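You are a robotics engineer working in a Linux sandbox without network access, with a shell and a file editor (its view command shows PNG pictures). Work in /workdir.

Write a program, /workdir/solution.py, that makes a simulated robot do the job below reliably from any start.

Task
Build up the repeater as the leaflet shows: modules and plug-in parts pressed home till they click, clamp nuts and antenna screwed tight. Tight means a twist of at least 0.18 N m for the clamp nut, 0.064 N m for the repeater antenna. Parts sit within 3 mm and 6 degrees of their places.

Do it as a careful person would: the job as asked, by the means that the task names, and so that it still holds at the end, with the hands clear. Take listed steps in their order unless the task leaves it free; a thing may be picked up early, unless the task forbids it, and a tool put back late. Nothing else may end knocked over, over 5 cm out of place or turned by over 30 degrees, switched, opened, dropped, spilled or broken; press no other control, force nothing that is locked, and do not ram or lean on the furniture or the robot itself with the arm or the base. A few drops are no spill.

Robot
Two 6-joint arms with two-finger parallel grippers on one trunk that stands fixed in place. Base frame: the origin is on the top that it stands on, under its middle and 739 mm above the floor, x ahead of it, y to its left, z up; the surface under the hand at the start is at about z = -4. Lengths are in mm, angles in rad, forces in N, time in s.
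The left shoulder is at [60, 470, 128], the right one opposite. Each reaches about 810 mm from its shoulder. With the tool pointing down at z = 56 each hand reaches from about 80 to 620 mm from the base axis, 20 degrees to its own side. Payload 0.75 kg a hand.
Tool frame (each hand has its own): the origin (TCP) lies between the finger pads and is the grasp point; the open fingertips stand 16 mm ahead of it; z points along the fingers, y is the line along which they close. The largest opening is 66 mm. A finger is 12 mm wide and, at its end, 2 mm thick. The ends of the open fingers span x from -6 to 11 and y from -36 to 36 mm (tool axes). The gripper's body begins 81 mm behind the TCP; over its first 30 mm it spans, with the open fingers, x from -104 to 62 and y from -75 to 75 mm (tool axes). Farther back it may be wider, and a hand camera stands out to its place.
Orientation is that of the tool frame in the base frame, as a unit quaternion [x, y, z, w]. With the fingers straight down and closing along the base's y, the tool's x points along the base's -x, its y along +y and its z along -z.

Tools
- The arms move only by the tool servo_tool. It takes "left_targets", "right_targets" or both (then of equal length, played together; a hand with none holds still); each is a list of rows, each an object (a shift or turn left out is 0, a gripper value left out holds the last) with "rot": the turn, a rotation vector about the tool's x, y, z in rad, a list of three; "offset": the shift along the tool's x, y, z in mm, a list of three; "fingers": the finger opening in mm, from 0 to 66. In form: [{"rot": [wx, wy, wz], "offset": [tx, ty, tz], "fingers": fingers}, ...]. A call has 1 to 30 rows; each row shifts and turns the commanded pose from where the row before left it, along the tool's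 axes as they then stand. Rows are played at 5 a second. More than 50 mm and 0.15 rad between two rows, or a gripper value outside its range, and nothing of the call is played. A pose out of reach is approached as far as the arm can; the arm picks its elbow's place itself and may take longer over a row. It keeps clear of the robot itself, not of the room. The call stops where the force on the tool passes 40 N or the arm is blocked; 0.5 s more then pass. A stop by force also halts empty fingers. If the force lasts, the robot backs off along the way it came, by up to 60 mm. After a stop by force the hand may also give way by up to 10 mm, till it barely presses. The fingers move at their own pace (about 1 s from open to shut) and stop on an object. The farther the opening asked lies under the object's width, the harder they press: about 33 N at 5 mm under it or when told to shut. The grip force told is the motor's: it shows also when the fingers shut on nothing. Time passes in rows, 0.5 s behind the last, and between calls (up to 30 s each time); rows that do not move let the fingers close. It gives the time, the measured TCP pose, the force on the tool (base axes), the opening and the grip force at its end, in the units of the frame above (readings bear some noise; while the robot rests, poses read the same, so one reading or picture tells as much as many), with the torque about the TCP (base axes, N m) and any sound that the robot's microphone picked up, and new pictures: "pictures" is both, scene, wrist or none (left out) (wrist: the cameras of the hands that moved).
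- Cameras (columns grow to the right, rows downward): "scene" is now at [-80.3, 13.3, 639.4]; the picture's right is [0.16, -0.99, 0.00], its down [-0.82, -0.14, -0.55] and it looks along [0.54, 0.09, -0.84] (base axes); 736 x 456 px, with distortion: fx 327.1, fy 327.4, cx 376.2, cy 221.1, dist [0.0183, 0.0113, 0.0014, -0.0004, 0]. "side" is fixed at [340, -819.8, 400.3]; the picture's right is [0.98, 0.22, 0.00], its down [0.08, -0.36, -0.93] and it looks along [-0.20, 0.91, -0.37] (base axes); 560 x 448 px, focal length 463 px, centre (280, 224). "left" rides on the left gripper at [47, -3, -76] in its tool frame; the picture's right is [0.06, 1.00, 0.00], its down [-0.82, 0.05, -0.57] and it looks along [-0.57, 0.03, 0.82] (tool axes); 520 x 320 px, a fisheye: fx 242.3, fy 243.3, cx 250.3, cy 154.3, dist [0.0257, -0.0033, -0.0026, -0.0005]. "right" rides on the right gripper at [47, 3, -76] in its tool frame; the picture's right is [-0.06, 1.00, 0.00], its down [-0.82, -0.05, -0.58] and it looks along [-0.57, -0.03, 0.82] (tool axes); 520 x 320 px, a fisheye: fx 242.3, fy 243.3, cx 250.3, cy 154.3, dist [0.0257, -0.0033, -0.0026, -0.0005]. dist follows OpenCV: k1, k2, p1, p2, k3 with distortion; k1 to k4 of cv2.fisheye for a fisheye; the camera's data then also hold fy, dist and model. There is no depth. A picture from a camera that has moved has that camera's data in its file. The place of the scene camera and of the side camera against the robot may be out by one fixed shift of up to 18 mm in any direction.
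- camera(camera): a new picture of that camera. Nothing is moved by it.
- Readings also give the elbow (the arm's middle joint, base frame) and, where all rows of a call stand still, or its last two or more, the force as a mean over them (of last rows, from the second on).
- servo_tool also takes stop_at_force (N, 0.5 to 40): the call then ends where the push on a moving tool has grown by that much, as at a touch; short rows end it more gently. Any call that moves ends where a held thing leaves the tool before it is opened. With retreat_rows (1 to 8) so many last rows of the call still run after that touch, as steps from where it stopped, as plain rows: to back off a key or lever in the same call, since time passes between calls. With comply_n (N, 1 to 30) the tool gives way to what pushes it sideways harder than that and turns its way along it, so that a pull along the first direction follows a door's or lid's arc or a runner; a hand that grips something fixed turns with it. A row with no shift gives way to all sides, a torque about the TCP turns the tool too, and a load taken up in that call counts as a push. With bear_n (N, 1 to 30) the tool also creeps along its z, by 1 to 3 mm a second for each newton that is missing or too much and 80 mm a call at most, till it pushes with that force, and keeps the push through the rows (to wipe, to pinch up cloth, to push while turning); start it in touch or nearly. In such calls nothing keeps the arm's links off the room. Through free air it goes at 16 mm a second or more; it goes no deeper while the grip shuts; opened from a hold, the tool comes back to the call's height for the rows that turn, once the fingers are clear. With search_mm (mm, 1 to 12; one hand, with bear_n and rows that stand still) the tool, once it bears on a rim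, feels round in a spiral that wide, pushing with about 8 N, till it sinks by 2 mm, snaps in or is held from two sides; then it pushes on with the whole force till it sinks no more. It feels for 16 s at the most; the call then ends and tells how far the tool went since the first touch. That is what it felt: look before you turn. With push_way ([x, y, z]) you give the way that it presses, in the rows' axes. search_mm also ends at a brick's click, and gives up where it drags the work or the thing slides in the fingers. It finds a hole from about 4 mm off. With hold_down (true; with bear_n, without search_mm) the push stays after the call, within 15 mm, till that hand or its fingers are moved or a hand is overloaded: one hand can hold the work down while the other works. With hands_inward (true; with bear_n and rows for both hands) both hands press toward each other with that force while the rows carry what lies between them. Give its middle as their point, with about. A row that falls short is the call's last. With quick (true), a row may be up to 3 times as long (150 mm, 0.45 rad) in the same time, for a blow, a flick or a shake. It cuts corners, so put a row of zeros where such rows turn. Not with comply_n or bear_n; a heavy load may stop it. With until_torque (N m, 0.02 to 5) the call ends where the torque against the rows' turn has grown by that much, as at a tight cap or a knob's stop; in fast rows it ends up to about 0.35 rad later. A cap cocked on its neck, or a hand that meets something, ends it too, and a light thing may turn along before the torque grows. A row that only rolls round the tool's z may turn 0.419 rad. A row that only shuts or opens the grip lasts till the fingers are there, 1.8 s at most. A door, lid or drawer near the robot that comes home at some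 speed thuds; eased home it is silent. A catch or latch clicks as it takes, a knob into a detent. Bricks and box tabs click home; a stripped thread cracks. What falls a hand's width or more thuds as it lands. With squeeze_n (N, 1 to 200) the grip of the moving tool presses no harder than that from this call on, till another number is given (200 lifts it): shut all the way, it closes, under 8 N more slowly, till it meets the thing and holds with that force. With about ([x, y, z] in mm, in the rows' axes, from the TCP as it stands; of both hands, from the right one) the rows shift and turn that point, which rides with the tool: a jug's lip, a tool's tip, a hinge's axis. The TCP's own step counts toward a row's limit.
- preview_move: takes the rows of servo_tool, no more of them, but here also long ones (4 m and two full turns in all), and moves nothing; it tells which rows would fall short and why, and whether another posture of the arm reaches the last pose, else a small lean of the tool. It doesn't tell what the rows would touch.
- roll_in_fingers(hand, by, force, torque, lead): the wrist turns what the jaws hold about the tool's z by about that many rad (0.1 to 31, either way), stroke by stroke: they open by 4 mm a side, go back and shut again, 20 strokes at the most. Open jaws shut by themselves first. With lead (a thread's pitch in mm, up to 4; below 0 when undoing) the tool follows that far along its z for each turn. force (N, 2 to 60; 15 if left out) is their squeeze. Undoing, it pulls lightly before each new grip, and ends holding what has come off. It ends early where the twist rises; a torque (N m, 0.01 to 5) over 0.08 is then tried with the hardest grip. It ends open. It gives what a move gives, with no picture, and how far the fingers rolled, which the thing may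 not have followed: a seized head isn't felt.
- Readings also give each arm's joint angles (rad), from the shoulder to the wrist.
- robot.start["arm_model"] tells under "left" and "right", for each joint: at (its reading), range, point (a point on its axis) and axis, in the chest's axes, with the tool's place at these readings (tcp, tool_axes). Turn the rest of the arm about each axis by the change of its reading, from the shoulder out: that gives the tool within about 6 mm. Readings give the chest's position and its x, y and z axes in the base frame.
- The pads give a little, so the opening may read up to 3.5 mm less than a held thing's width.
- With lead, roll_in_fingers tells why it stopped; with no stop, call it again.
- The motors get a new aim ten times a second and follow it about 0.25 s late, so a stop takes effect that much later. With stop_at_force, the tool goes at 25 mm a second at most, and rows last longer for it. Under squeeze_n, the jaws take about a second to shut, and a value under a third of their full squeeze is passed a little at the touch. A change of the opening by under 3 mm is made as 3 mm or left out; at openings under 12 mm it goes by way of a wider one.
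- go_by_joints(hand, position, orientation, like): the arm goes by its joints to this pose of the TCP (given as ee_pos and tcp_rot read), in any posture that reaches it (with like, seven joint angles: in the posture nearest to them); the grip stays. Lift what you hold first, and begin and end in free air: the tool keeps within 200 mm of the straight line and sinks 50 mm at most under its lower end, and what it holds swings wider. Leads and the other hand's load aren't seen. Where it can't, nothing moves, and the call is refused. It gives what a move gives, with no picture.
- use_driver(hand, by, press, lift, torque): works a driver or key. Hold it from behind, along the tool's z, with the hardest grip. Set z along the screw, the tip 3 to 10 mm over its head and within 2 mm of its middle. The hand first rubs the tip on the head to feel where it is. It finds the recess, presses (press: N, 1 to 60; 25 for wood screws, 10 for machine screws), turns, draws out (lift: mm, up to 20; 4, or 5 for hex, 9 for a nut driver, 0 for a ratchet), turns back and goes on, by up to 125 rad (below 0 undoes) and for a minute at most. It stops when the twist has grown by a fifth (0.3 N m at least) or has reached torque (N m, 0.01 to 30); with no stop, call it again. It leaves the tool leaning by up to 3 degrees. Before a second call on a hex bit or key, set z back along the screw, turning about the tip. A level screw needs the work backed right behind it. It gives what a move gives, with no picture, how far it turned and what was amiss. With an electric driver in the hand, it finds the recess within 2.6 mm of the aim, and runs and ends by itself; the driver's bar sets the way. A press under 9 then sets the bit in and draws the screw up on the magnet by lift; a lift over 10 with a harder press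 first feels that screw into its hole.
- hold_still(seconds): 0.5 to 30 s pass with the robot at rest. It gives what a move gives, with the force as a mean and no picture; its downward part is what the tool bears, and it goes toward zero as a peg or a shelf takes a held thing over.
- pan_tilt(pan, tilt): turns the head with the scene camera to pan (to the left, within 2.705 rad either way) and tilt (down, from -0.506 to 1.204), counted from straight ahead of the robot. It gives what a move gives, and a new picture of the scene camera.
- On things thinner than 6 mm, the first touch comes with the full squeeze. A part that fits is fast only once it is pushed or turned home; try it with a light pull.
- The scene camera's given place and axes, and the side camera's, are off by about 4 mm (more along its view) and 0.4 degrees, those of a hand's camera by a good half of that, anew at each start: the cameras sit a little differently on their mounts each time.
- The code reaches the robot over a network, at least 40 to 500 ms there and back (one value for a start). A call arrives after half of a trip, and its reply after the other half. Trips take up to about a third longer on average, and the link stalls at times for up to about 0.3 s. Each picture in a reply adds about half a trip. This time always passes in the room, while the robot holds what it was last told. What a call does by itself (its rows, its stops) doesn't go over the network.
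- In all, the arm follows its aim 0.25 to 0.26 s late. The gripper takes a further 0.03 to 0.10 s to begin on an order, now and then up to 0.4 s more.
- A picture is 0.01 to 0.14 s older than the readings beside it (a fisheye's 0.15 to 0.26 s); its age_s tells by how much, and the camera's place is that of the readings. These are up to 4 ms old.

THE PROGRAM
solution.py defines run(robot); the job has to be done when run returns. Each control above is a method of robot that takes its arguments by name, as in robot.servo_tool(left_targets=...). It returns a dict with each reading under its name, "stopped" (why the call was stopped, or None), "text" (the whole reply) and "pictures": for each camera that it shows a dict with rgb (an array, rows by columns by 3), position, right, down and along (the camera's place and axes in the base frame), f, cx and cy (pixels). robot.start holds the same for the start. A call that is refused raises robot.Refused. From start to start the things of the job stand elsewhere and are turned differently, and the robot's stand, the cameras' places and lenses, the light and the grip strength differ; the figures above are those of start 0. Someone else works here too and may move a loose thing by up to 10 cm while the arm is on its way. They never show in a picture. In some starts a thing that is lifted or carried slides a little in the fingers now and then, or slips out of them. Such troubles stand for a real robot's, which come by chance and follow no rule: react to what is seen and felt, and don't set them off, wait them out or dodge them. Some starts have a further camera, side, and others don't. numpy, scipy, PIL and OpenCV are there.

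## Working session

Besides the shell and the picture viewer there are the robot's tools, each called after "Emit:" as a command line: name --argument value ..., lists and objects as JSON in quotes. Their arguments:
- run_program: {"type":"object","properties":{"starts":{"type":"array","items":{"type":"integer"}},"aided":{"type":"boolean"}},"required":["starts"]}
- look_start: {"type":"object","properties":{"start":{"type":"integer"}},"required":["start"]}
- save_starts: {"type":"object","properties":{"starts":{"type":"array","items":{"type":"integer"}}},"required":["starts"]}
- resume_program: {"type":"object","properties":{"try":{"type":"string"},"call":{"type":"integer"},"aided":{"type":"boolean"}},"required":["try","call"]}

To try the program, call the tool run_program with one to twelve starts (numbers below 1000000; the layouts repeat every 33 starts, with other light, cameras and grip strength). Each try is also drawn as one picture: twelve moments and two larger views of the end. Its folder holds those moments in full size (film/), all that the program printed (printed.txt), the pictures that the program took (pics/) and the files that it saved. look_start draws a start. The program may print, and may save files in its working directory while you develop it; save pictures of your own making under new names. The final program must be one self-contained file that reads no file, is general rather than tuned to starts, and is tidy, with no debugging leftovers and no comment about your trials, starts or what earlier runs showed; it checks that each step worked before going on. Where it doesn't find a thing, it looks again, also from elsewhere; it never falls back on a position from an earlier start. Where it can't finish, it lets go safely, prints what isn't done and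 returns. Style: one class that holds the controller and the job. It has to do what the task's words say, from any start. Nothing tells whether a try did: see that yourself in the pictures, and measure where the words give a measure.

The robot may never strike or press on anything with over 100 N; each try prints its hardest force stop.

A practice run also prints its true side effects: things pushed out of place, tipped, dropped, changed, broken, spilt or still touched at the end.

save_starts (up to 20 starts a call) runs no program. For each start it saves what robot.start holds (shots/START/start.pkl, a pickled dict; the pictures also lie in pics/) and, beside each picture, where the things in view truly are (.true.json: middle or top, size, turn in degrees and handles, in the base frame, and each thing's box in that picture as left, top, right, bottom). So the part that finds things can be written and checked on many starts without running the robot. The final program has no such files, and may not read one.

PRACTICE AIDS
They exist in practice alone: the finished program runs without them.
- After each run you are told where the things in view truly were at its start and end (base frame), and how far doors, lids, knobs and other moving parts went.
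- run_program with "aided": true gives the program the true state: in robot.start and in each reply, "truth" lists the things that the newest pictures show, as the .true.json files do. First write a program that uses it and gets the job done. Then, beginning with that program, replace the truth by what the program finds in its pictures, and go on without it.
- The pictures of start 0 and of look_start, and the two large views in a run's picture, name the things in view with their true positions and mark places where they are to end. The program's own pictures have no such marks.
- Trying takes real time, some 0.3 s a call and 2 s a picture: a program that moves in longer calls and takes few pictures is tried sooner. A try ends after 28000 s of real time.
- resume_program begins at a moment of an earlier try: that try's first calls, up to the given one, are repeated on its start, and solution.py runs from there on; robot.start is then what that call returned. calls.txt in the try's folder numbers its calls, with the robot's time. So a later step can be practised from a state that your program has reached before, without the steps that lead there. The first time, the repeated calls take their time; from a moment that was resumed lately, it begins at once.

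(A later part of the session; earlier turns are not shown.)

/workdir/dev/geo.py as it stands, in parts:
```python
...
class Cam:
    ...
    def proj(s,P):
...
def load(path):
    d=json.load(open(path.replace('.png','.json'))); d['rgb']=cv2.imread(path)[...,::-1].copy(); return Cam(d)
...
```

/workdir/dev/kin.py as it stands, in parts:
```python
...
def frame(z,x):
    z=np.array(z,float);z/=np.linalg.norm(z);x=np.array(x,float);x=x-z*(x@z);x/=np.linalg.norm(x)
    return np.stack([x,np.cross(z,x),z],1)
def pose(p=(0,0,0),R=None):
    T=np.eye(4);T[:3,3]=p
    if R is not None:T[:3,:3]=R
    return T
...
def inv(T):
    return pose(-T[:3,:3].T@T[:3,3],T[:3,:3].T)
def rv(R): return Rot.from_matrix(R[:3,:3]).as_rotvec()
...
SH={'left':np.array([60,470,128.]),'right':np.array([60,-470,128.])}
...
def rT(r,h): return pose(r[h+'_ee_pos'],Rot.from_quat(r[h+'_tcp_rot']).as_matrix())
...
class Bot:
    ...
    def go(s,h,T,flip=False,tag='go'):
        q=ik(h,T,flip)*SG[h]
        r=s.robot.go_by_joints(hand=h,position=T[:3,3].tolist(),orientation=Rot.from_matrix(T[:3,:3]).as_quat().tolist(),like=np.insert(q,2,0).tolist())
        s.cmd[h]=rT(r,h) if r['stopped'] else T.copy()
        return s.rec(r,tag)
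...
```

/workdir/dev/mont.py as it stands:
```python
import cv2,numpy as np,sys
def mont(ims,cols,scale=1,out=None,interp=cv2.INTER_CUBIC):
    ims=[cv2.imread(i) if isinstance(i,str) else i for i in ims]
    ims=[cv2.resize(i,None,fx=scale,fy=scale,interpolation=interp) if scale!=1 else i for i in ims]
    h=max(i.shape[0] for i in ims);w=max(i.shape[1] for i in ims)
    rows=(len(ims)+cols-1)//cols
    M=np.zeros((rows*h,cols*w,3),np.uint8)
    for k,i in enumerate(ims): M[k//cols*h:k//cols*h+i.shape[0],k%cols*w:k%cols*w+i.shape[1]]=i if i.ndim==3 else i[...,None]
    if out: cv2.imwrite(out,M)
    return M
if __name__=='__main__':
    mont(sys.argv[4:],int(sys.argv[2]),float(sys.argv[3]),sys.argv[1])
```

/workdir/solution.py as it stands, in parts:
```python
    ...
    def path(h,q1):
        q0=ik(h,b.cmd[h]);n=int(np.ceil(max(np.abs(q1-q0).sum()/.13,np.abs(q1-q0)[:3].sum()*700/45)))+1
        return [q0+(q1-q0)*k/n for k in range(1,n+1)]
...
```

Emit:
run_program --starts '[8,12,19]' --aided true

```text
start 8: the program ran to its end; ended at 402 s after 103 calls; force stops 0; side effects: none; picture: runs/006_start8/film.png
truly, at the start (base frame, mm): clamp bar middle [220.0, 192.0, 12.0], turned -89.0 degrees; power module middle [405.0, 482.0, 25.0], turned -81.0 degrees; receiver module middle [76.0, 301.0, 11.0], turned 79.0 degrees; control module middle [277.0, 615.0, 11.0], turned -53.0 degrees; transmitter module middle [389.0, 355.0, 11.0], turned 99.0 degrees; orange link plug middle [572.0, -132.0, 1.0], turned 126.0 degrees; white link plug middle [448.0, -324.0, 1.0], turned 179.0 degrees; black link plug middle [109.0, -135.0, 1.0], turned -135.0 degrees; purple channel crystal middle [188.0, -240.0, 0.0], turned 149.0 degrees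; teal channel crystal middle [98.0, 50.0, 0.0], turned 1.0 degrees; pink channel crystal middle [212.0, -78.0, 0.0], turned -114.0 degrees; brown channel crystal middle [136.0, -292.0, 0.0], turned -43.0 degrees; blade fuse middle [176.0, 24.0, -1.0], turned 6.0 degrees; blade fuse middle [450.0, 11.0, -1.0], turned 129.0 degrees; plan key middle [295.0, -271.0, 26.0], turned -86.0 degrees; squelch knob middle [238.0, -33.0, 4.0], turned -174.0 degrees
truly, at the end (base frame, mm): clamp bar middle [220.0, 192.0, 12.0], turned -89.0 degrees; power module middle [405.0, 482.0, 25.0], turned -81.0 degrees; receiver module middle [76.0, 301.0, 11.0], turned 79.0 degrees; control module middle [277.0, 615.0, 11.0], turned -53.0 degrees; transmitter module middle [389.0, 355.0, 11.0], turned 99.0 degrees; orange link plug middle [572.0, -132.0, 1.0], turned 126.0 degrees; white link plug middle [448.0, -324.0, 1.0], turned 179.0 degrees; black link plug middle [109.0, -135.0, 1.0], turned -135.0 degrees; purple channel crystal middle [188.0, -240.0, 0.0], turned 149.0 degrees; teal channel crystal middle [98.0, 50.0, 0.0], turned 1.0 degrees; pink channel crystal middle [212.0, -78.0, 0.0], turned -114.0 degrees; brown channel crystal middle [136.0, -292.0, 0.0], turned -43.0 degrees; blade fuse middle [176.0, 24.0, -1.0], turned 6.0 degrees; blade fuse middle [450.0, 11.0, -1.0], turned 129.0 degrees; plan key middle [295.0, -271.0, 26.0], turned -86.0 degrees; squelch knob middle [238.0, -33.0, 4.0], turned -174.0 degrees

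start 12: the program ran to its end; ended at 442 s after 112 calls; force stops 0; side effects: none; picture: runs/006_start12/film.png
truly, at the start (base frame, mm): clamp bar middle [201.0, -26.0, 13.0], turned -87.0 degrees; power module middle [163.0, 266.0, 12.0], turned 26.0 degrees; receiver module middle [352.0, 234.0, 12.0], turned -80.0 degrees; control module middle [240.0, 422.0, 12.0], turned 7.0 degrees; transmitter module middle [407.0, 371.0, 12.0], turned -12.0 degrees; orange link plug middle [460.0, -72.0, 2.0], turned -129.0 degrees; white link plug middle [500.0, -185.0, 2.0], turned 132.0 degrees; black link plug middle [437.0, 2.0, 2.0], turned 107.0 degrees; purple channel crystal middle [566.0, -303.0, 2.0], turned -122.0 degrees; teal channel crystal middle [629.0, -211.0, 2.0], turned 133.0 degrees; pink channel crystal middle [655.0, -355.0, 2.0], turned -74.0 degrees; brown channel crystal middle [118.0, -14.0, 2.0], turned 57.0 degrees; blade fuse middle [217.0, -210.0, 1.0], turned -178.0 degrees; blade fuse middle [522.0, -397.0, 1.0], turned 174.0 degrees; plan key middle [307.0, -368.0, 27.0], turned -83.0 degrees; squelch knob middle [299.0, -417.0, 5.0], turned 37.0 degrees
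truly, at the end (base frame, mm): clamp bar middle [201.0, -26.0, 13.0], turned -87.0 degrees; power module middle [163.0, 266.0, 12.0], turned 26.0 degrees; receiver module middle [352.0, 234.0, 12.0], turned -80.0 degrees; control module middle [240.0, 422.0, 12.0], turned 7.0 degrees; transmitter module middle [407.0, 371.0, 12.0], turned -12.0 degrees; orange link plug middle [460.0, -72.0, 2.0], turned -129.0 degrees; white link plug middle [500.0, -185.0, 2.0], turned 132.0 degrees; black link plug middle [437.0, 2.0, 2.0], turned 107.0 degrees; purple channel crystal middle [566.0, -303.0, 2.0], turned -122.0 degrees; teal channel crystal middle [629.0, -211.0, 2.0], turned 133.0 degrees; pink channel crystal middle [655.0, -355.0, 2.0], turned -74.0 degrees; brown channel crystal middle [118.0, -14.0, 2.0], turned 57.0 degrees; blade fuse middle [217.0, -210.0, 1.0], turned -178.0 degrees; blade fuse middle [522.0, -397.0, 1.0], turned 174.0 degrees; plan key middle [307.0, -368.0, 27.0], turned -83.0 degrees; squelch knob middle [299.0, -417.0, 5.0], turned 37.0 degrees

start 19: the program ran to its end; ended at 419 s after 104 calls; force stops 0; side effects: none; picture: runs/006_start19/film.png
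truly, at the start (base frame, mm): clamp bar middle [207.0, 140.0, 8.0], turned -91.0 degrees; power module middle [421.0, 500.0, 7.0], turned -5.0 degrees; receiver module middle [377.0, 404.0, 21.0], turned -94.0 degrees; control module middle [285.0, 567.0, 7.0], turned -177.0 degrees; transmitter module middle [84.0, 283.0, 7.0], turned 88.0 degrees; orange link plug middle [63.0, -134.0, -3.0], turned 131.0 degrees; white link plug middle [578.0, -204.0, -3.0], turned 75.0 degrees; black link plug middle [125.0, -60.0, -3.0], turned 54.0 degrees; purple channel crystal middle [159.0, -161.0, -3.0], turned -155.0 degrees; teal channel crystal middle [182.0, -98.0, -3.0], turned 16.0 degrees; pink channel crystal middle [195.0, -26.0, -3.0], turned -24.0 degrees; brown channel crystal middle [443.0, 42.0, -3.0], turned -73.0 degrees; blade fuse middle [479.0, -289.0, -4.0], turned -123.0 degrees; blade fuse middle [487.0, -157.0, -4.0], turned -21.0 degrees; plan key middle [249.0, -227.0, 22.0], turned -91.0 degrees; squelch knob middle [406.0, -277.0, 0.0], turned -108.0 degrees
truly, at the end (base frame, mm): clamp bar middle [207.0, 140.0, 8.0], turned -91.0 degrees; power module middle [421.0, 500.0, 7.0], turned -5.0 degrees; receiver module middle [377.0, 404.0, 21.0], turned -94.0 degrees; control module middle [285.0, 567.0, 7.0], turned -177.0 degrees; transmitter module middle [84.0, 283.0, 7.0], turned 88.0 degrees; orange link plug middle [63.0, -134.0, -3.0], turned 131.0 degrees; white link plug middle [578.0, -204.0, -3.0], turned 75.0 degrees; black link plug middle [125.0, -60.0, -3.0], turned 54.0 degrees; purple channel crystal middle [159.0, -161.0, -3.0], turned -155.0 degrees; teal channel crystal middle [182.0, -98.0, -3.0], turned 16.0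 degrees; pink channel crystal middle [195.0, -26.0, -3.0], turned -24.0 degrees; brown channel crystal middle [443.0, 42.0, -3.0], turned -73.0 degrees; blade fuse middle [479.0, -289.0, -4.0], turned -123.0 degrees; blade fuse middle [487.0, -157.0, -4.0], turned -21.0 degrees; plan key middle [249.0, -227.0, 22.0], turned -91.0 degrees; squelch knob middle [406.0, -277.0, 0.0], turned -108.0 degrees
```

```bash
cd /workdir/dev; python3 -c "
from kin import *;from mont import *
L=pickle.load(open('../runs/006_start12/log.pkl','rb'))
ims=[list(e['pictures'].values())[0]['rgb'][...,::-1] for e in L if e['tag'] in('fing','other') and e['pictures']]
g=lambda i:(255*(i/255.)**.65).astype(np.uint8)
mont([g(i) for i in ims[:4]+ims[8:]],2,1.5,'../v/a.png')
"
```

```text
(no output)
```

View /workdir/v/a.png

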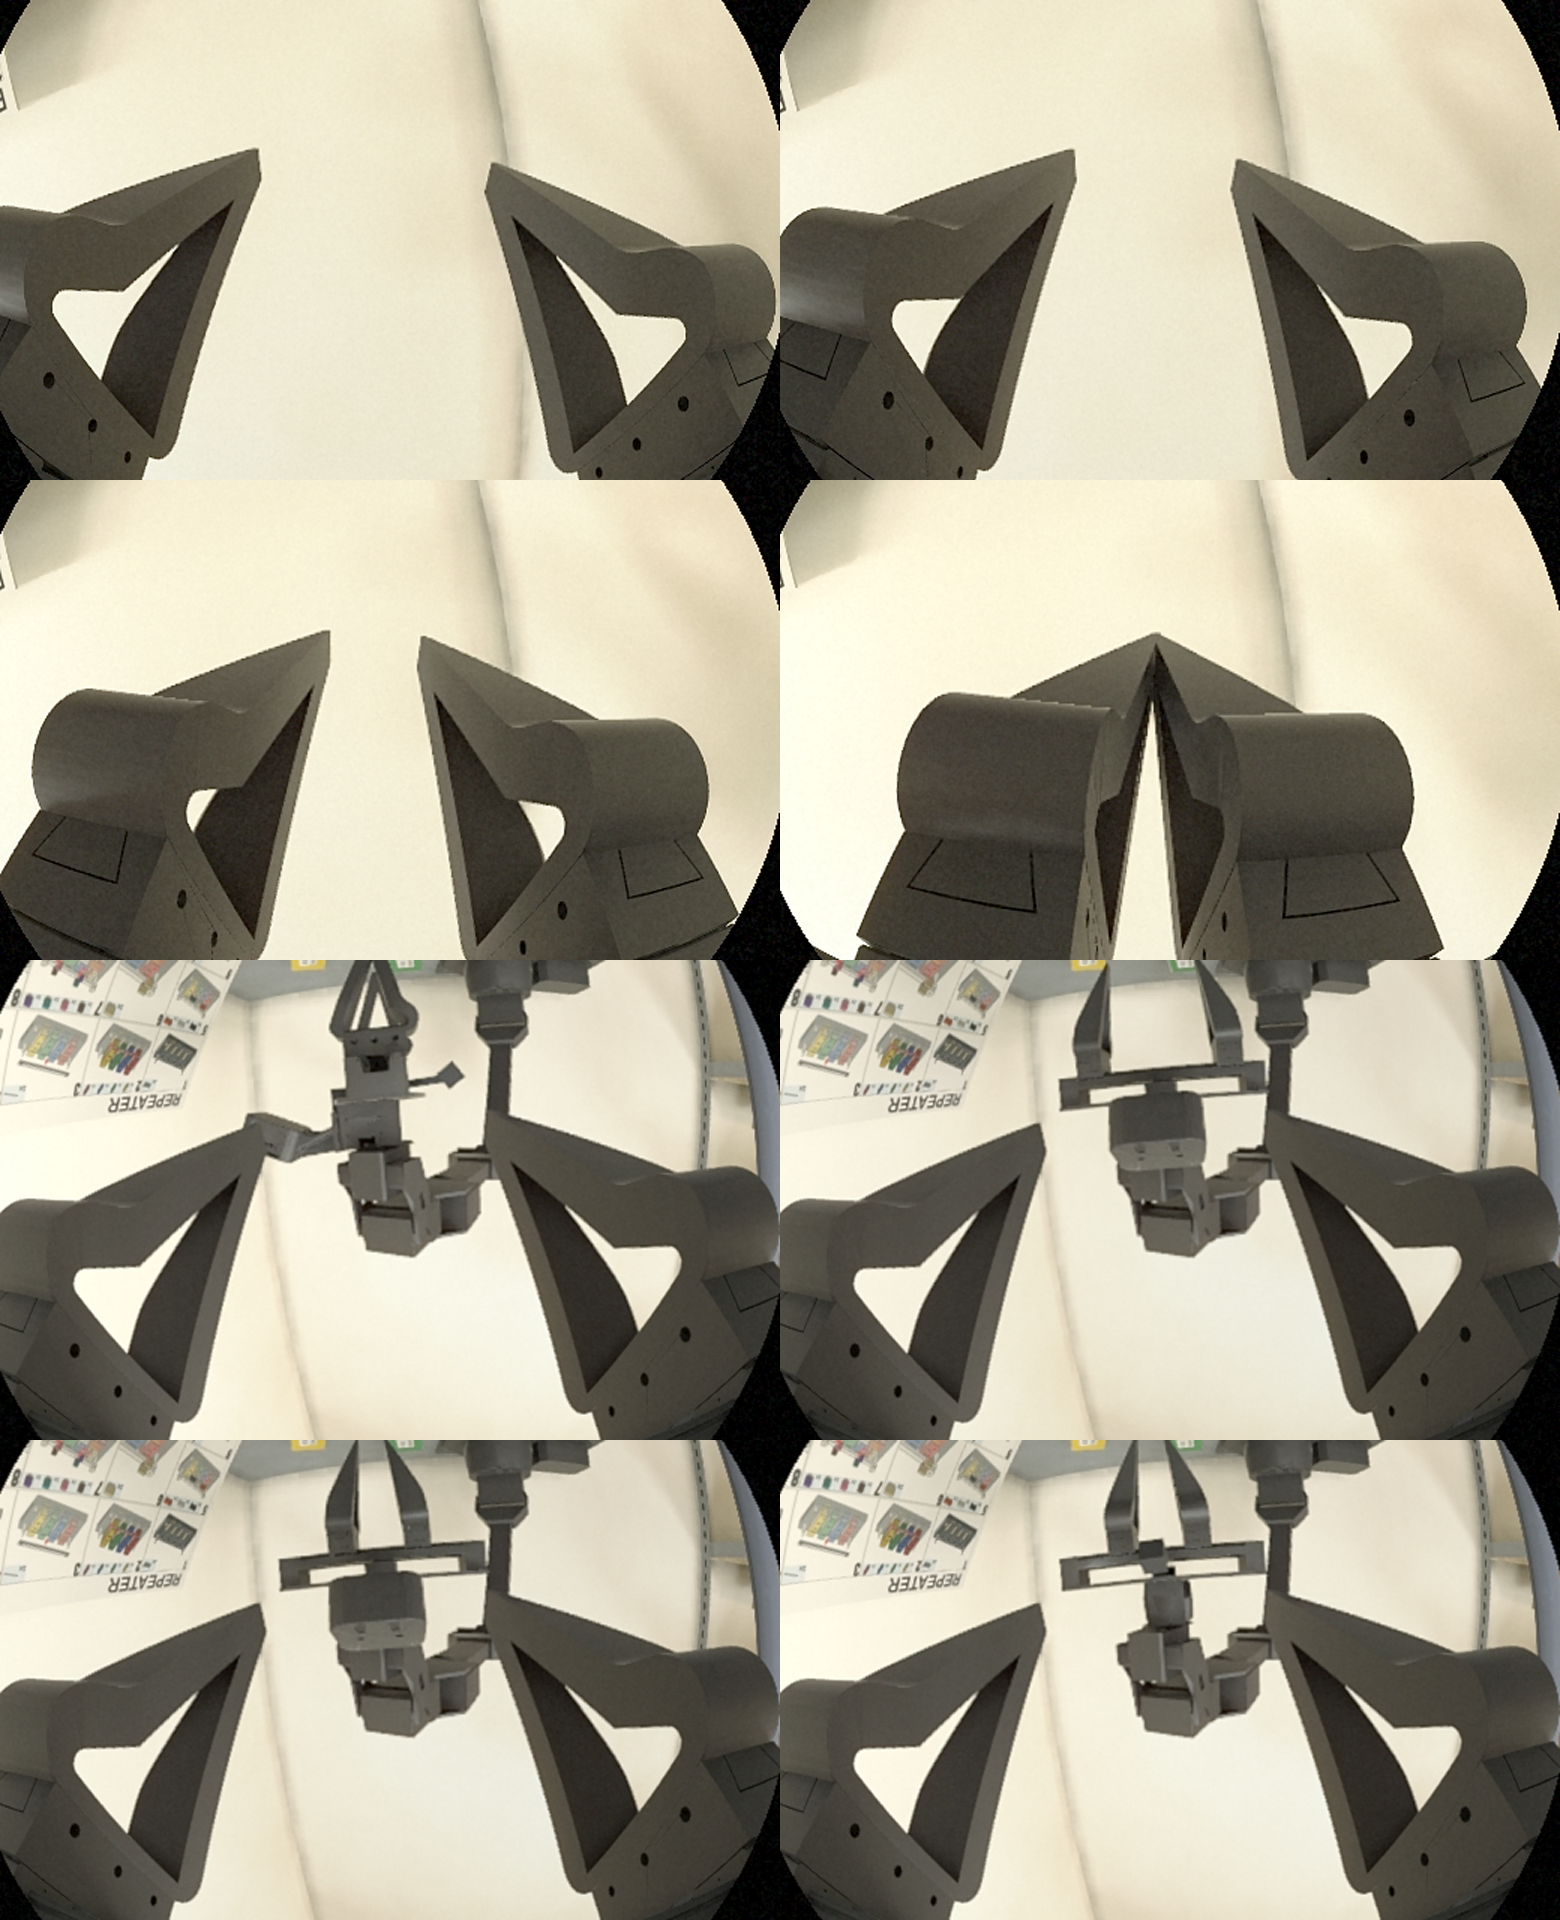

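```bash
cd /workdir/dev; cat > fing.py <<'EOF'
from kin import *;from mont import *;from geo import *
np.set_printoptions(precision=2,suppress=True,linewidth=170)
L=pickle.load(open('../runs/006_start12/log.pkl','rb'))
E=[e for e in L if e['tag']=='fing' and e['pictures']]
def toolcam(e,h,side):
    c=Cam(e['pictures'][h]);T=inv(rT(e,h))@pose(c.p,c.R);c.p=T[:3,3]-[0,side*e[h+'_grip_width']/2,0];c.R=T[:3,:3];return c
print([e['left_grip_width'] for e in E[:4]],[e['left_grasp_force'] for e in E[:4]])
for h in SH:
    Ts=np.array([inv(rT(e,h))@pose(Cam(e['pictures'][h]).p,Cam(e['pictures'][h]).R) for e in L if e['pictures'] and h in e['pictures']])
    print(h,np.array2string(Ts.mean(0),precision=4),Ts.std(0)[:3,3],np.array2string(rv(Ts.mean(0)),precision=4))
pts={'tipA':[(258,149),(1074,149),(329,631)],'tipB':[(261,179),(1076,180),(330,663)],'apex':[(233,200),(1053,203),(313,685)],'rootB':[(154,438),(981,449),(257,937)],'kink':[(121,290),(960,299),(246,786)],'hole':[(49,380),(888,400),(182,899)]}
pr={'tipA':[(492,163),(1237,159),(422,636)],'tipB':[(485,191),(1231,189),(417,667)],'apex':[(513,216),(1253,213),(433,690)],'rootB':[(574,452),(1307,460),(478,945)],'kink':[(618,313),(1346,317),(500,797)],'hole':[(683,404),(1409,417),(562,910)]}
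off=np.array([(0,0),(780,0),(0,480)])
for side,P in ((-1,pts),(1,pr)):
    for k,v in P.items():
        cams=[toolcam(e,'left',side) for e in E[:3]];uv=(np.array(v)-off+.5)/1.5-.5
        X=tri(cams,uv);print(side,k,X,np.abs(np.array([c.proj(X) for c in cams])-uv).max().round(2))
ims=[]
for side in (-1,1):
    c=toolcam(E[0],'left',side);X,Z=np.meshgrid(np.arange(-40,40,.125),np.arange(25,-75,-.125))
    uv=c.proj(np.stack([X,side*(16-Z)*.025,Z],-1)).astype(np.float32);im=cv2.remap(c.rgb[...,::-1],uv[...,0],uv[...,1],1);im=(255*(im/255.)**.6).astype(np.uint8)
    for x in range(-40,41,10):
        for z in range(-70,21,10): cv2.drawMarker(im,((x+40)*8,(25-z)*8),(0,0,255) if x==z==0 else (255,0,0),0,7)
    ims.append(im)
c=toolcam(E[3],'left',0);Y,Z=np.meshgrid(np.arange(-40,40,.125),np.arange(25,-75,-.125))
uv=c.proj(np.stack([8+(16-Z)*.25,Y,Z],-1)).astype(np.float32);im=cv2.remap(c.rgb[...,::-1],uv[...,0],uv[...,1],1);im=(255*(im/255.)**.6).astype(np.uint8)
for x in range(-40,41,10):
    for z in range(-70,21,10): cv2.drawMarker(im,((x+40)*8,(25-z)*8),(0,0,255) if x==z==0 else (255,0,0),0,7)
mont(ims+[im],3,.8,'../v/a.png')
EOF
python3 fing.py
```

```text
[66.1, 45.1, 24.9, 0.0] [0.0, 0.0, 0.1, 26.0]
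left [[  0.0599  -0.8167  -0.5739  47.8455]
 [  0.9982   0.0489   0.0346  -2.5483]
 [ -0.0002  -0.5749   0.8182 -76.1712]
 [  0.       0.       0.       1.    ]] [0.19 0.16 0.14] [-0.4902 -0.4614  1.4596]
right [[ -0.0597  -0.8165  -0.5742  47.1773]
 [  0.9982  -0.049   -0.0341   3.2541]
 [ -0.0003  -0.5752   0.818  -75.8168]
 [  0.       0.       0.       1.    ]] [0.13 0.17 0.15] [-0.4695 -0.4979  1.5744]
-1 tipA [ 8.26 -0.73 18.75] 0.41
-1 tipB [-0.89 -0.28 17.29] 0.71
-1 apex [ 2.17 -2.56 -0.63] 0.69
-1 rootB [-15.73  -7.04 -55.11] 1.06
-1 kink [ 12.63  -5.18 -44.29] 0.64
-1 hole [ 12.58  -8.38 -61.55] 0.66
1 tipA [ 9.19  0.12 15.92] 0.45
1 tipB [ 0.09 -0.27 15.22] 0.21
1 apex [ 4.1   1.13 -3.98] 0.53
1 rootB [-17.11   7.32 -55.06] 0.8
1 kink [ 13.28   3.77 -45.27] 1.54
1 hole [ 12.71   7.46 -61.99] 1.26
```

View /workdir/v/a.png

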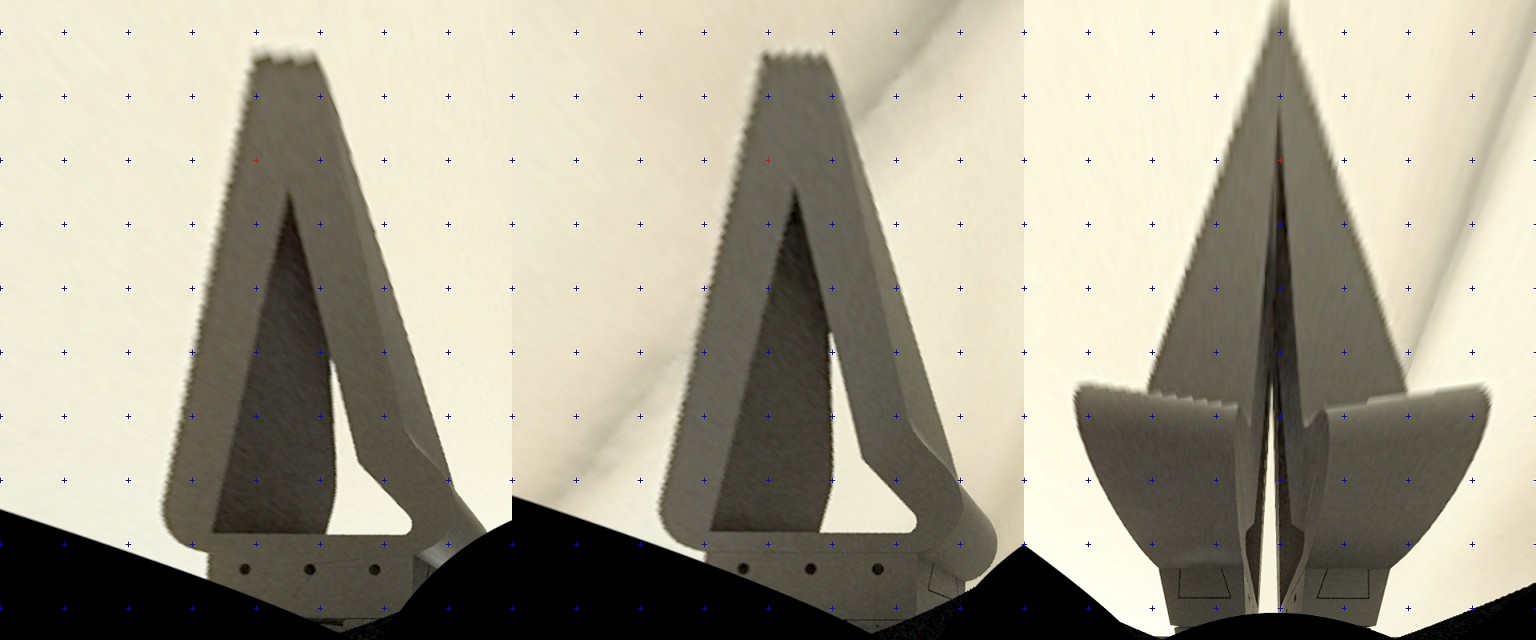

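```bash
mkdir -p /workdir/src && cd /workdir/src && cat > p0_head.py <<'EOF'
"""Builds up the repeater as its leaflet shows.

Every thing is found by fitting the edges of a model of it to the pictures.
The same fits calibrate the arms and tell how a part sits in the fingers.
Lengths are in mm, angles in rad, forces in N; poses are 4 x 4 matrices.
"""
import itertools
from types import SimpleNamespace as Record

import cv2
import numpy as np
from scipy import ndimage
from scipy.spatial.transform import Rotation

EOF
cat > p1_geometry.py <<'EOF'

# ---------------------------------------------------------------- geometry

DEG = np.pi / 180
EX, EY, EZ = np.eye(3)


def unit(v):
    return v / (np.linalg.norm(v, axis=-1, keepdims=True) + 1e-12)


def dot(a, b):
    return (a * b).sum(-1)


def wrap(angle, period=2 * np.pi):
    return (angle + period / 2) % period - period / 2


def shift(x=0.0, y=0.0, z=0.0):
    return np.array([[1.0, 0, 0, x], [0, 1, 0, y], [0, 0, 1, z], [0, 0, 0, 1]])


def turn_x(angle):
    c, s = np.cos(angle), np.sin(angle)
    return np.array([[1, 0, 0, 0], [0, c, -s, 0], [0, s, c, 0], [0, 0, 0, 1]])


def turn_y(angle):
    c, s = np.cos(angle), np.sin(angle)
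    return np.array([[c, 0, s, 0], [0, 1, 0, 0], [-s, 0, c, 0], [0, 0, 0, 1]])


def turn_z(angle):
    c, s = np.cos(angle), np.sin(angle)
    return np.array([[c, -s, 0, 0], [s, c, 0, 0], [0, 0, 1, 0], [0, 0, 0, 1]])


def pose_of(position, axes):
    pose = shift(*position)
    pose[:3, :3] = axes
    return pose


def inverse(pose):
    return pose_of(-pose[:3, 3] @ pose[:3, :3], pose[:3, :3].T)


def motion(step):
    """The pose for a shift and a rotation vector, six numbers in all."""
    return pose_of(step[:3], cv2.Rodrigues(np.array(step[3:6], float))[0])


def step_of(pose):
    """The inverse of motion()."""
    return np.r_[pose[:3, 3], Rotation.from_matrix(pose[:3, :3]).as_rotvec()]


def nudged(pose, step):
    """The pose shifted and turned about its own origin, in the outer axes."""
    return pose_of(pose[:3, 3] + step[:3], motion(step)[:3, :3] @ pose[:3, :3])


def difference(pose, origin):
    """The step for which nudged(origin, step) is the pose."""
    return step_of(pose_of(pose[:3, 3] - origin[:3, 3], pose[:3, :3] @ origin[:3, :3].T))


def place(pose, points):
    return np.asarray(points) @ pose[:3, :3].T + pose[:3, 3]


def heading(vector):
    return np.arctan2(vector[1], vector[0])

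EOF
cat > p3_vision.py <<'EOF'

# ---------------------------------------------------------------- pictures

PAINTS = {
    "red": (145, 40, 34), "blue": (42, 76, 153), "green": (40, 104, 50), "yellow": (196, 157, 30),
    "orange": (180, 74, 28), "purple": (92, 52, 135), "teal": (36, 112, 110), "pink": (190, 92, 125),
    "brown": (88, 54, 38), "beige": (182, 163, 120), "gold": (170, 140, 78),
    "light": None, "dark": None, "any": None,
}
PAINT_NAMES = list(PAINTS)


def make_view(picture):
    """A picture with its lens and the camera's pose as the robot reads it."""
    left, _, right = np.linalg.svd(np.stack([picture[k] for k in ("right", "down", "along")], 1))
    rgb = np.asarray(picture["rgb"], np.float32)
    return Record(
        rgb=rgb, soft=cv2.GaussianBlur(rgb, (0, 0), 0.7), pose=pose_of(picture["position"], left @ right),
        focal=np.array([picture["f"], picture.get("fy", picture["f"])]),
        centre=np.array([picture["cx"], picture["cy"]]),
        dist=np.array(picture.get("dist", np.zeros(5)), float), fisheye=picture.get("model") == "fisheye",
        clear=np.ones(rgb.shape[:2], bool), slopes={})


def project(view, points):
    """Pixels of points that are given in the camera's frame."""
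    x, y, z = np.moveaxis(points, -1, 0)
    k = view.dist
    if view.fisheye:
        r = np.hypot(x, y) + 1e-9
        angle = np.minimum(np.arctan2(r, z), 1.6)
        a2 = angle * angle
        gain = angle * (1 + a2 * (k[0] + a2 * (k[1] + a2 * (k[2] + a2 * k[3])))) / r
        u, v = x * gain, y * gain
    else:
        x, y = x / np.maximum(z, 1), y / np.maximum(z, 1)
        r2 = np.minimum(x * x + y * y, 3.5)
        gain = 1 + r2 * (k[0] + r2 * (k[1] + r2 * k[4]))
        u = x * gain + 2 * k[2] * x * y + k[3] * (r2 + 2 * x * x)
        v = y * gain + k[2] * (r2 + 2 * y * y) + 2 * k[3] * x * y
    return np.stack([u, v], -1) * view.focal + view.centre


def pixels_of(view, points):
    return project(view, place(inverse(view.pose), points))


def rays_of(view, pixels):
    """Directions in the base frame along which pixels look."""
    matrix = np.array([[view.focal[0], 0, view.centre[0]], [0, view.focal[1], view.centre[1]], [0, 0, 1]])
    undistort = cv2.fisheye.undistortPoints if view.fisheye else cv2.undistortPoints
    flat = undistort(np.asarray(pixels, float).reshape(-1, 1, 2), matrix, view.dist).reshape(-1, 2)
    return unit(np.c_[flat, np.ones(len(flat))] @ view.pose[:3, :3].T)


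def on_level(view, pixels, height):
    rays = rays_of(view, pixels)
    return view.pose[:3, 3] + rays * (height - view.pose[2, 3]) / np.minimum(rays[:, 2:], -1e-3)


def lookup(image, pixels):
    """Values of the nearest pixels; zero outside the image."""
    u, v = np.rint(pixels[..., 0]).astype(int), np.rint(pixels[..., 1]).astype(int)
    inside = (u >= 2) & (v >= 2) & (u < image.shape[1] - 2) & (v < image.shape[0] - 2)
    return image[v * inside, u * inside] * inside


def sample(image, pixels):
    return cv2.remap(image, pixels.astype(np.float32), None, cv2.INTER_LINEAR, borderMode=cv2.BORDER_REPLICATE)


def chroma(rgb):
    """Hue and saturation as a complex number that shading leaves alone."""
    r, g, b = np.moveaxis(np.asarray(rgb, np.float32), -1, 0)
    return (r - (g + b) / 2 + 0.866j * (g - b)) / (r + g + b + 25)


def likeness(rgb, paint):
    """Is about one higher on the paint than beside it."""
    if PAINTS[paint] is None:
        return np.log(rgb.mean(-1) + 12) * (-3 if paint == "dark" else 3)
    ratio = chroma(rgb) / chroma(PAINTS[paint])
    return np.clip(1.3 * (ratio.real - 2 * np.maximum(abs(ratio.imag) - 0.1, 0)), 0, 1.2)


# ---------------------------------------------------------------- models

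def strokes(start, end, front, back, paint, radius=0.0, spacing=2.5):
    """Samples of an edge that shows while its front face is seen and its back face is not."""
    start, end = np.array(start, float), np.array(end, float)
    length = np.linalg.norm(end - start)
    count = int(np.clip(round(length / spacing), 1, 16))
    points = start + np.outer((np.arange(count) + 0.8) / (count + 0.6), end - start)
    rest = np.r_[unit(end - start), front, back, radius, length / count, PAINT_NAMES.index(paint)]
    return np.c_[points, np.tile(rest, (count, 1))]


def model(*pieces):
    """Edges to fit and boxes that fill space, of several pieces together."""
    return Record(edges=np.vstack([piece.edges for piece in pieces]),
                  boxes=[box for piece in pieces for box in piece.boxes])


def mark(corners, paint):
    """A flat patch; its corners run anticlockwise as it is seen."""
    corners = np.array(corners, float)
    normal = unit(np.cross(corners[1] - corners[0], corners[2] - corners[1]))
    return Record(boxes=[], edges=np.vstack(
        [strokes(a, b, normal, -normal, paint, spacing=2) for a, b in zip(corners, np.roll(corners, -1, 0))]))


def oblong(middle, width, height, paint, across=EX, up=EY):
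    return mark([middle + i * width / 2 * across + j * height / 2 * up
                 for i, j in ((-1, -1), (1, -1), (1, 1), (-1, 1))], paint)


def disc(middle, diameter, paint, facing=1):
    count = int(np.clip(diameter * 1.5, 10, 24))
    angles = facing * np.arange(count) * 2 * np.pi / count
    radius = diameter / 2 / np.cos(np.pi / count)
    return mark(middle + radius * np.c_[np.cos(angles), np.sin(angles), 0 * angles], paint)


def solid(low, high):
    return Record(edges=np.zeros((0, 15)), boxes=[np.array([low, high], float)])


def block(width, depth, foot, top, paint, rounding=0.0, x=0.0, y=0.0):
    """A box with rounded edges."""
    middle, half = np.array([x, y, (foot + top) / 2]), np.array([width, depth, top - foot]) / 2
    edges = []
    for front, back in itertools.permutations([EX, EY, EZ, -EX, -EY, -EZ], 2):
        along = np.cross(front, back)
        if along.any():
            centre, reach = middle + (front + back) * (half - rounding), along * (half - rounding)
            edges.append(strokes(centre - reach, centre + reach, front, back, paint, rounding))
    return Record(edges=np.vstack(edges), boxes=[np.array([middle - half, middle + half])])


def rod(diameter, foot, top, paint, x=0.0, y=0.0):
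    """An upright cylinder."""
    low, high, radius = np.array([x, y, foot]), np.array([x, y, top]), diameter / 2
    edges = [strokes(a, b, 0 * EX, 0 * EX, paint, radius, 2) for a, b in ((low, high), (high, low))]
    for end, facing in ((high, 1), (low, -1)):
        near = disc(end, diameter, paint, facing).edges
        near[:, 9:12] = unit(near[:, :3] - end)
        far = np.c_[near[:, :3], -near[:, 3:6], near[:, 9:12], near[:, 6:9], near[:, 12:]]
        edges += [near, far]
    half = np.array([radius, radius, 0]) * 0.85
    return Record(edges=np.vstack(edges), boxes=[np.array([low - half, high + half])])


def hidden(eye, points, boxes, margin):
    """Which points have a box, grown by the margin, between them and the eye."""
    if not len(boxes):
        return np.zeros(len(points), bool)
    way = (eye - points)[:, None, None] + 1e-9
    grown = np.array(boxes) + [[-margin], [margin]]
    spans = (grown - points[:, None, None]) / way
    enter, leave = spans.min(2).max(2), spans.max(2).min(2)
    return ((enter < leave) & (enter > 0) & (enter < 1)).any(1)


def outline(sight):
    """The edge samples of a model that a view shows, and how they move with the model."""
    view, edges = sight.view, sight.model.edges
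    pose = inverse(sight.camera) @ sight.pose
    eye = inverse(pose)[:3, 3]
    gaze = unit(edges[:, :3] - eye)
    front, back = dot(gaze, edges[:, 6:9]), dot(gaze, edges[:, 9:12])
    flat = dot(edges[:, 6:9], edges[:, 9:12]) < -0.9
    shown = (front <= np.where(flat, -0.2, 0)) & (back >= 0)
    edges, gaze = edges[shown], gaze[shown]
    outward = unit(np.cross(gaze, edges[:, 3:6]))
    own = edges[:, :3] + outward * edges[:, 12:13]
    points = place(pose, own)
    pixels = project(view, points)
    keep = lookup(view.clear, pixels) & ~hidden(eye, own - 0.5 * gaze, sight.model.boxes, -0.3)
    for other, other_pose in sight.hiders:
        into = inverse(other_pose) @ sight.pose
        keep &= ~hidden(place(into, eye), place(into, own), other.boxes, 1.0)
    edges, points, pixels = edges[keep], points[keep], pixels[keep]
    flow = np.stack([project(view, points + 0.01 * axis) - pixels for axis in np.eye(3)], -1) / 0.01
    tangent = np.einsum("nij,nj->ni", flow, edges[:, 3:6] @ pose[:3, :3].T)
    flow = np.concatenate([flow, np.cross((points - pose[:3, 3])[:, None], flow)], -1)
    return Record(pixels=pixels, normals=unit(np.c_[-tangent[:, 1], tangent[:, 0]]), flow=flow,
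                  weights=np.minimum(np.linalg.norm(tangent, axis=1) * edges[:, 13] / 4, 1),
                  paints=edges[:, 14].astype(int))


def find_edges(view, line, reach):
    """How far along its normal each sample's edge lies in the picture, and how clear it is."""
    span = int(np.ceil(reach.max())) + 4
    steps = np.arange(-span, span + 0.1, 0.5)
    colours = sample(view.soft, line.pixels[:, None] + line.normals[:, None] * steps[:, None])
    fall = np.zeros(colours.shape[:2])
    for index in np.unique(line.paints):
        level = likeness(colours[line.paints == index], PAINT_NAMES[index])
        drop = level[:, :-6] - level[:, 6:]
        fall[line.paints == index, 3:-3] = abs(drop) if PAINT_NAMES[index] == "any" else drop
    peak = (fall >= np.roll(fall, 1, 1)) & (fall >= np.roll(fall, -1, 1)) & (abs(steps) <= reach[:, None])
    merit = np.where(peak, np.tanh(1.5 * fall) * np.exp(-0.7 * (steps / reach[:, None]) ** 2), 0)
    rows = np.arange(len(merit))
    best = np.clip(merit.argmax(1), 6, len(steps) - 7)
    near = colours[rows[:, None], best[:, None] + np.arange(-6, 7)]
    level = dot(near, (near[:, 3] - near[:, 9])[:, None])
    slope = level[:, :-2] - level[:, 2:]
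    top = slope[:, 2:-2].argmax(1) + 2
    before, at, after = (slope[rows, top + k] for k in (-1, 0, 1))
    fine = np.clip(0.5 * (before - after) / np.minimum(before - 2 * at + after, -1e-6), -1, 1)
    clarity = np.clip((fall[rows, best] - 0.12) / 0.35, 0, 1) * (merit[rows, best] > 0)
    return steps[best] + 0.5 * (top - 5 + fine), clarity


def edge_field(view, paint):
    """For each pixel the direction in which the paint ends nearby, as a complex number."""
    if paint not in view.slopes:
        level = cv2.GaussianBlur(likeness(view.soft, paint).astype(np.float32), (0, 0), 1.3)
        slope = -(cv2.Sobel(level, -1, 1, 0) + 1j * cv2.Sobel(level, -1, 0, 1))
        view.slopes[paint] = (slope / np.hypot(abs(slope), 0.7) * view.clear).astype(np.complex64)
    return view.slopes[paint]


def rough_guesses(sights, lines, flows, count):
    """The likeliest parameters, from a grid along the directions that move the picture most."""
    flow = np.concatenate(flows)
    _, sizes, ways = np.linalg.svd(flow.reshape(-1, flow.shape[-1]) / np.sqrt(len(flow)), full_matrices=False)
    wide = min(int((sizes > 1.6).sum()), 4)
    if not wide:
        return [np.zeros(flow.shape[-1])]
    pitch = max(2.2, (np.prod(5 * sizes[:wide]) / 24000) ** (1 / wide))
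    axes = [np.arange(-int(2.6 * size / pitch), int(2.6 * size / pitch) + 1) * pitch for size in sizes[:wide]]
    grid = np.stack(np.meshgrid(*axes), -1).reshape(-1, wide)
    grid = grid[np.linalg.norm(grid / sizes[:wide], axis=1) <= 2.9]
    trials = (grid / sizes[:wide]) @ ways[:wide]
    score, total, skip = np.zeros(len(trials)), 1e-9, 1 + len(flow) // 170
    for sight, line, flow in zip(sights, lines, flows):
        for index in np.unique(line.paints):
            some = np.flatnonzero(line.paints == index)[::skip]
            pixels = line.pixels[some] + np.tensordot(trials, flow[some], (1, 2))
            slope = lookup(edge_field(sight.view, PAINT_NAMES[index]), pixels) * (line.normals[some] @ [1, -1j])
            along = abs(slope.real) if PAINT_NAMES[index] == "any" else slope.real
            score += np.maximum(along - abs(slope.imag), 0) @ line.weights[some]
            total += line.weights[some].sum()
    score = score / total - 0.006 * dot(trials, trials)
    guesses, floor = [], 0.7 * score.max()
    while len(guesses) < count and (not guesses or score.max() > floor):
        best = score.argmax()
        guesses.append(trials[best])
        score[np.linalg.norm(grid - grid[best], axis=1) < 2.5 * pitch] = -np.inf
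    return guesses


def sight_of(view, shape, pose, camera=None, hiders=()):
    """A model at a pose as a view should show it; hiders are (model, pose) pairs."""
    return Record(view=view, model=shape, pose=pose, camera=view.pose if camera is None else camera, hiders=hiders)


def fit(sights_at, spread, tries=3):
    """Finds the parameters for which the sights that sights_at() lists match their pictures.

    The spread tells how far the parameters may be from zero: one deviation for each, or a
    root of their covariance. The share in the result is the part of the edges that was found.
    """
    root = np.diag(spread) if np.ndim(spread) == 1 else np.asarray(spread)
    size = root.shape[1]

    def relative(scaled):
        return [inverse(sight.camera) @ sight.pose for sight in sights_at(root @ scaled)]

    base = relative(np.zeros(size))
    moves = np.stack([[difference(a, b) * 1e3 for a, b in zip(relative(1e-3 * axis), base)]
                      for axis in np.eye(size)], -1)

    def settle(scaled):
        for reach in (6, 4, 3, 2.5, 2.5):
            tolerance = max(0.3 * reach, 0.8)
            stiffness, pull = np.zeros((size, size)), np.zeros(size)
            found, sought = [], []
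            for sight, move in zip(sights_at(root @ scaled), moves):
                line = outline(sight)
                sought.append(line.weights.sum())
                if not len(line.pixels):
                    found.append(0.0)
                    continue
                gaps, clarity = find_edges(sight.view, line, np.full(len(line.pixels), reach))
                slopes = np.einsum("ni,nij->nj", line.normals, line.flow) @ move
                weights = line.weights * clarity / (1 + (gaps / tolerance) ** 2) ** (1 if reach > 3 else 2)
                weights = weights / (0.25 + 0.01 * weights.sum())
                stiffness += slopes.T @ (slopes * weights[:, None])
                pull += slopes.T @ (gaps * weights)
                found.append((line.weights * clarity / (1 + (gaps / 1.2) ** 4)).sum())
            scaled = scaled + np.linalg.solve(stiffness + np.eye(size), pull - scaled)
        found, sought = np.array(found), np.array(sought)
        return Record(x=root @ scaled, cov=root @ np.linalg.inv(stiffness + np.eye(size)) @ root.T,
                      share=found.sum() / (sought.sum() + 1), shares=found / (sought + 1),
                      found=found, sought=sought, strain=np.linalg.norm(scaled))

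    sights = sights_at(np.zeros(len(root)))
    lines = [outline(sight) for sight in sights]
    guesses = [np.zeros(size)]
    if tries and sum(len(line.pixels) for line in lines):
        guesses = rough_guesses(sights, lines, [line.flow @ move for line, move in zip(lines, moves)], tries)
    return max(map(settle, guesses), key=lambda result: result.share - 0.004 * result.strain ** 2)

EOF
cd ../dev; cat > core.py <<'EOF'
import os,glob
os.environ.setdefault('OPENBLAS_NUM_THREADS','1')
for f in sorted(glob.glob('/workdir/src/p*.py')): exec(compile(open(f).read(),f,'exec'))
import pickle,json,time
from mont import mont
np.set_printoptions(precision=2,suppress=True,linewidth=180)
def loadpic(path):
    d=json.load(open(path.replace('.png','.json'))); d['rgb']=cv2.imread(path)[...,::-1].copy(); return d
def draw(sights,sc=2,crop=None,gamma=.75,text=None):
    v=sights[0].view;im=(255*(np.clip(v.rgb[...,::-1],0,255)/255)**gamma).astype(np.uint8)
    im=cv2.resize(im,None,fx=sc,fy=sc,interpolation=cv2.INTER_CUBIC);allp=[]
    for s in sights:
        l=outline(s)
        if not len(l.pixels):continue
        g,c=find_edges(v,l,np.full(len(l.pixels),2.5));allp.append(l.pixels)
        for p,gg,cc in zip(l.pixels,g,c):
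            q=((p+.5)*sc-.5)*4
            cv2.circle(im,(int(q[0]),int(q[1])),4,(0,255,0) if cc>.5 and abs(gg)<1.2 else (0,255,255) if cc>.5 else (0,0,255),-1,cv2.LINE_AA,2)
    if crop:
        c=(allp[0].mean(0)*sc).astype(int) if allp else np.array(im.shape[1::-1])//2
        w,h=(crop,crop) if np.isscalar(crop) else crop
        x=int(np.clip(c[0]-w//2,0,im.shape[1]-w));y=int(np.clip(c[1]-h//2,0,im.shape[0]-h));im=im[y:y+h,x:x+w].copy()
    if text: cv2.putText(im,text,(4,14),0,.45,(0,0,0),3);cv2.putText(im,text,(4,14),0,.45,(255,255,255),1)
    return im
def truth(s):
    return json.load(open(f'/workdir/shots/{s}/pics/000_scene.true.json'))['things']
EOF
cat > fing2.py <<'EOF'
from core import *
import kin
from scipy.optimize import least_squares
def finger(w,p):
    E=[]
    for s in (-1,1):
        f=lambda x,y,z:np.array([x,s*(w/2+y),z])
        A,Ao,B=f(p[0],0,p[2]),f(p[0],p[5],p[2]),f(p[1],0,p[2]);RB=f(p[3],4.6,-30);RA=f(p[0]+.145*36,p[4],-20)
        for a,b in ((RA,Ao),(A,B),(B,RB)):
            if s<0:a,b=b,a
            E.append(strokes(a,b,0*EX,0*EX,'dark',spacing=1.5))
    return Record(edges=np.vstack(E),boxes=[])
V=[]
for s in range(40):
    d=pickle.load(open(f'../shots/{s}/start.pkl','rb'))
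    for h in kin.SH:
        v=make_view(d['pictures'][h]);v.pose=inverse(kin.rT(d,h))@v.pose;V.append([(v,d[h+'_grip_width'])])
for s in (8,12,19):
    L=pickle.load(open(f'../runs/006_start{s}/log.pkl','rb'))
    for h in kin.SH:
        G=[]
        for e in L:
            if e['tag']=='fing' and h in e['pictures'] and e[h+'_grip_width']>10:
                v=make_view(e['pictures'][h]);v.pose=inverse(kin.rT(e,h))@v.pose if not G else G[0][0].pose;G.append((v,e[h+'_grip_width']))
        V.append(G)
p=np.array([9,-.5,16.3,-17,15,1.3])
for it in range(3):
    out=[]
    for G in V:
        M=[finger(w,p) for v,w in G]
        r=fit(lambda x:[sight_of(v,m,np.eye(4),nudged(v.pose,x)) for (v,w),m in zip(G,M)],[2,2,2,.004,.004,.004]);out.append(r)
    X=np.array([r.x for r in out]);print(p,X.mean(0)*[1,1,1,57,57,57],X.std(0)*[1,1,1,57,57,57],np.percentile([r.share for r in out],[5,50,95]))
    H=np.zeros((6+6*len(V),)*2);g=np.zeros(len(H))
    for i,(G,r) in enumerate(zip(V,out)):
        ix=np.r_[0:6,6+6*i:12+6*i];W=1/np.array([1.3,1.3,1.3,.003,.003,.003])**2
        H[ix[6:],ix[6:]]+=W;g[ix[6:]]-=W*r.x
        for v,w in G:
            f=lambda d:outline(sight_of(v,finger(w,p+d[:6]),np.eye(4),nudged(v.pose,r.x+d[6:])))
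            l=f(np.zeros(12));gap,c=find_edges(v,l,np.full(len(l.pixels),4.))
            J=np.stack([dot(f(a*1e-5).pixels-l.pixels,l.normals)*1e5 for a in np.eye(12)],1);wt=c/(1+gap**2)
            H[np.ix_(ix,ix)]+=J.T@(J*wt[:,None]);g[ix]+=J.T@(gap*wt)
    p=p+np.linalg.solve(H+np.diag(np.r_[[4,.01,.01,.01,.01,.01],np.zeros(len(H)-6)]),g)[:6]
print(p)
for i in (16,80,17,81,24,82,25,83,38,84,39,85): print(out[i].x*[1,1,1,57,57,57],V[i][0][0].pose[:3,3],round(out[i].share,2),np.sqrt(np.diag(out[i].cov))[:3])
G=np.array([g[0][0].pose[:3,3] for g in V[:80:2]]);print(G.mean(0),G.std(0),(G+X[:80:2,:3]).std(0))
mont([draw([sight_of(V[i][0][0],finger(V[i][0][1],p),np.eye(4),nudged(V[i][0][0].pose,out[i].x))],2,(760,400)) for i in (0,35,44,82)],2,1,'../v/a.png')
EOF
time python3 fing2.py
```

```text
[  9.   -0.5  16.3 -17.   15.    1.3] [ 0.52 -0.45  0.2  -0.03 -0.    0.02] [1.61 1.48 3.15 0.07 0.06 0.06] [0.53 0.6  0.65]
[  8.08  -0.84  16.35 -17.51  16.9    2.13] [-0.08 -0.37 -1.03 -0.03  0.01  0.02] [1.89 1.42 3.06 0.06 0.05 0.05] [0.52 0.6  0.66]
[  8.23  -0.83  17.05 -17.68  19.89   1.05] [-0.47 -0.36 -2.23 -0.03  0.07  0.01] [1.92 1.38 2.5  0.06 0.09 0.07] [0.56 0.67 0.83]
[  9.32  -0.96  16.8  -17.78  21.66  -0.81]
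[ 0.68 -0.34 -2.23 -0.07  0.07 -0.07] [ 47.79  -2.47 -76.25] 0.65 [0.26 0.37 0.39]
[ 0.44 -0.04 -1.99 -0.13  0.36  0.01] [ 47.94  -2.77 -75.95] 0.84 [0.21 0.28 0.28]
[ 0.35 -4.12 -2.11  0.11  0.07  0.05] [ 47.14   3.52 -75.89] 0.71 [0.25 0.36 0.4 ]
[ 0.1  -3.62 -1.92  0.04  0.41  0.16] [ 47.15   2.92 -76.  ] 0.84 [0.21 0.28 0.29]
[-0.69 -0.08 -3.77  0.02  0.02 -0.06] [ 47.79  -2.32 -75.96] 0.7 [0.26 0.36 0.4 ]
[-1.03  0.12 -3.59  0.08  0.36 -0.11] [ 47.95  -2.6  -76.26] 0.83 [0.22 0.27 0.3 ]
[ 1.28  0.22 -5.4  -0.01  0.01  0.  ] [ 47.26   3.34 -75.87] 0.73 [0.27 0.36 0.43]
[ 1.2   0.03 -5.85  0.06  0.36 -0.01] [ 46.89   3.65 -75.7 ] 0.83 [0.22 0.27 0.3 ]
[ 0.24 -0.26 -1.73 -0.15  0.11  0.06] [ 47.8   -2.87 -75.96] 0.76 [0.26 0.37 0.4 ]
[-0.12 -0.43 -1.75 -0.22  0.41  0.04] [ 47.89  -2.62 -76.13] 0.83 [0.21 0.27 0.29]
[-1.71 -0.41  0.74 -0.01  0.08  0.05] [ 47.04   3.41 -76.1 ] 0.61 [0.25 0.36 0.41]
[-2.04 -0.16  0.62 -0.03  0.32  0.14] [ 47.07   3.21 -75.9 ] 0.83 [0.21 0.26 0.28]
[ 47.9   -2.56 -76.09] [0.15 0.19 0.18] [1.92 1.34 2.47]
real	0m6.966s
user	0m6.185s
sys	0m0.692s
```

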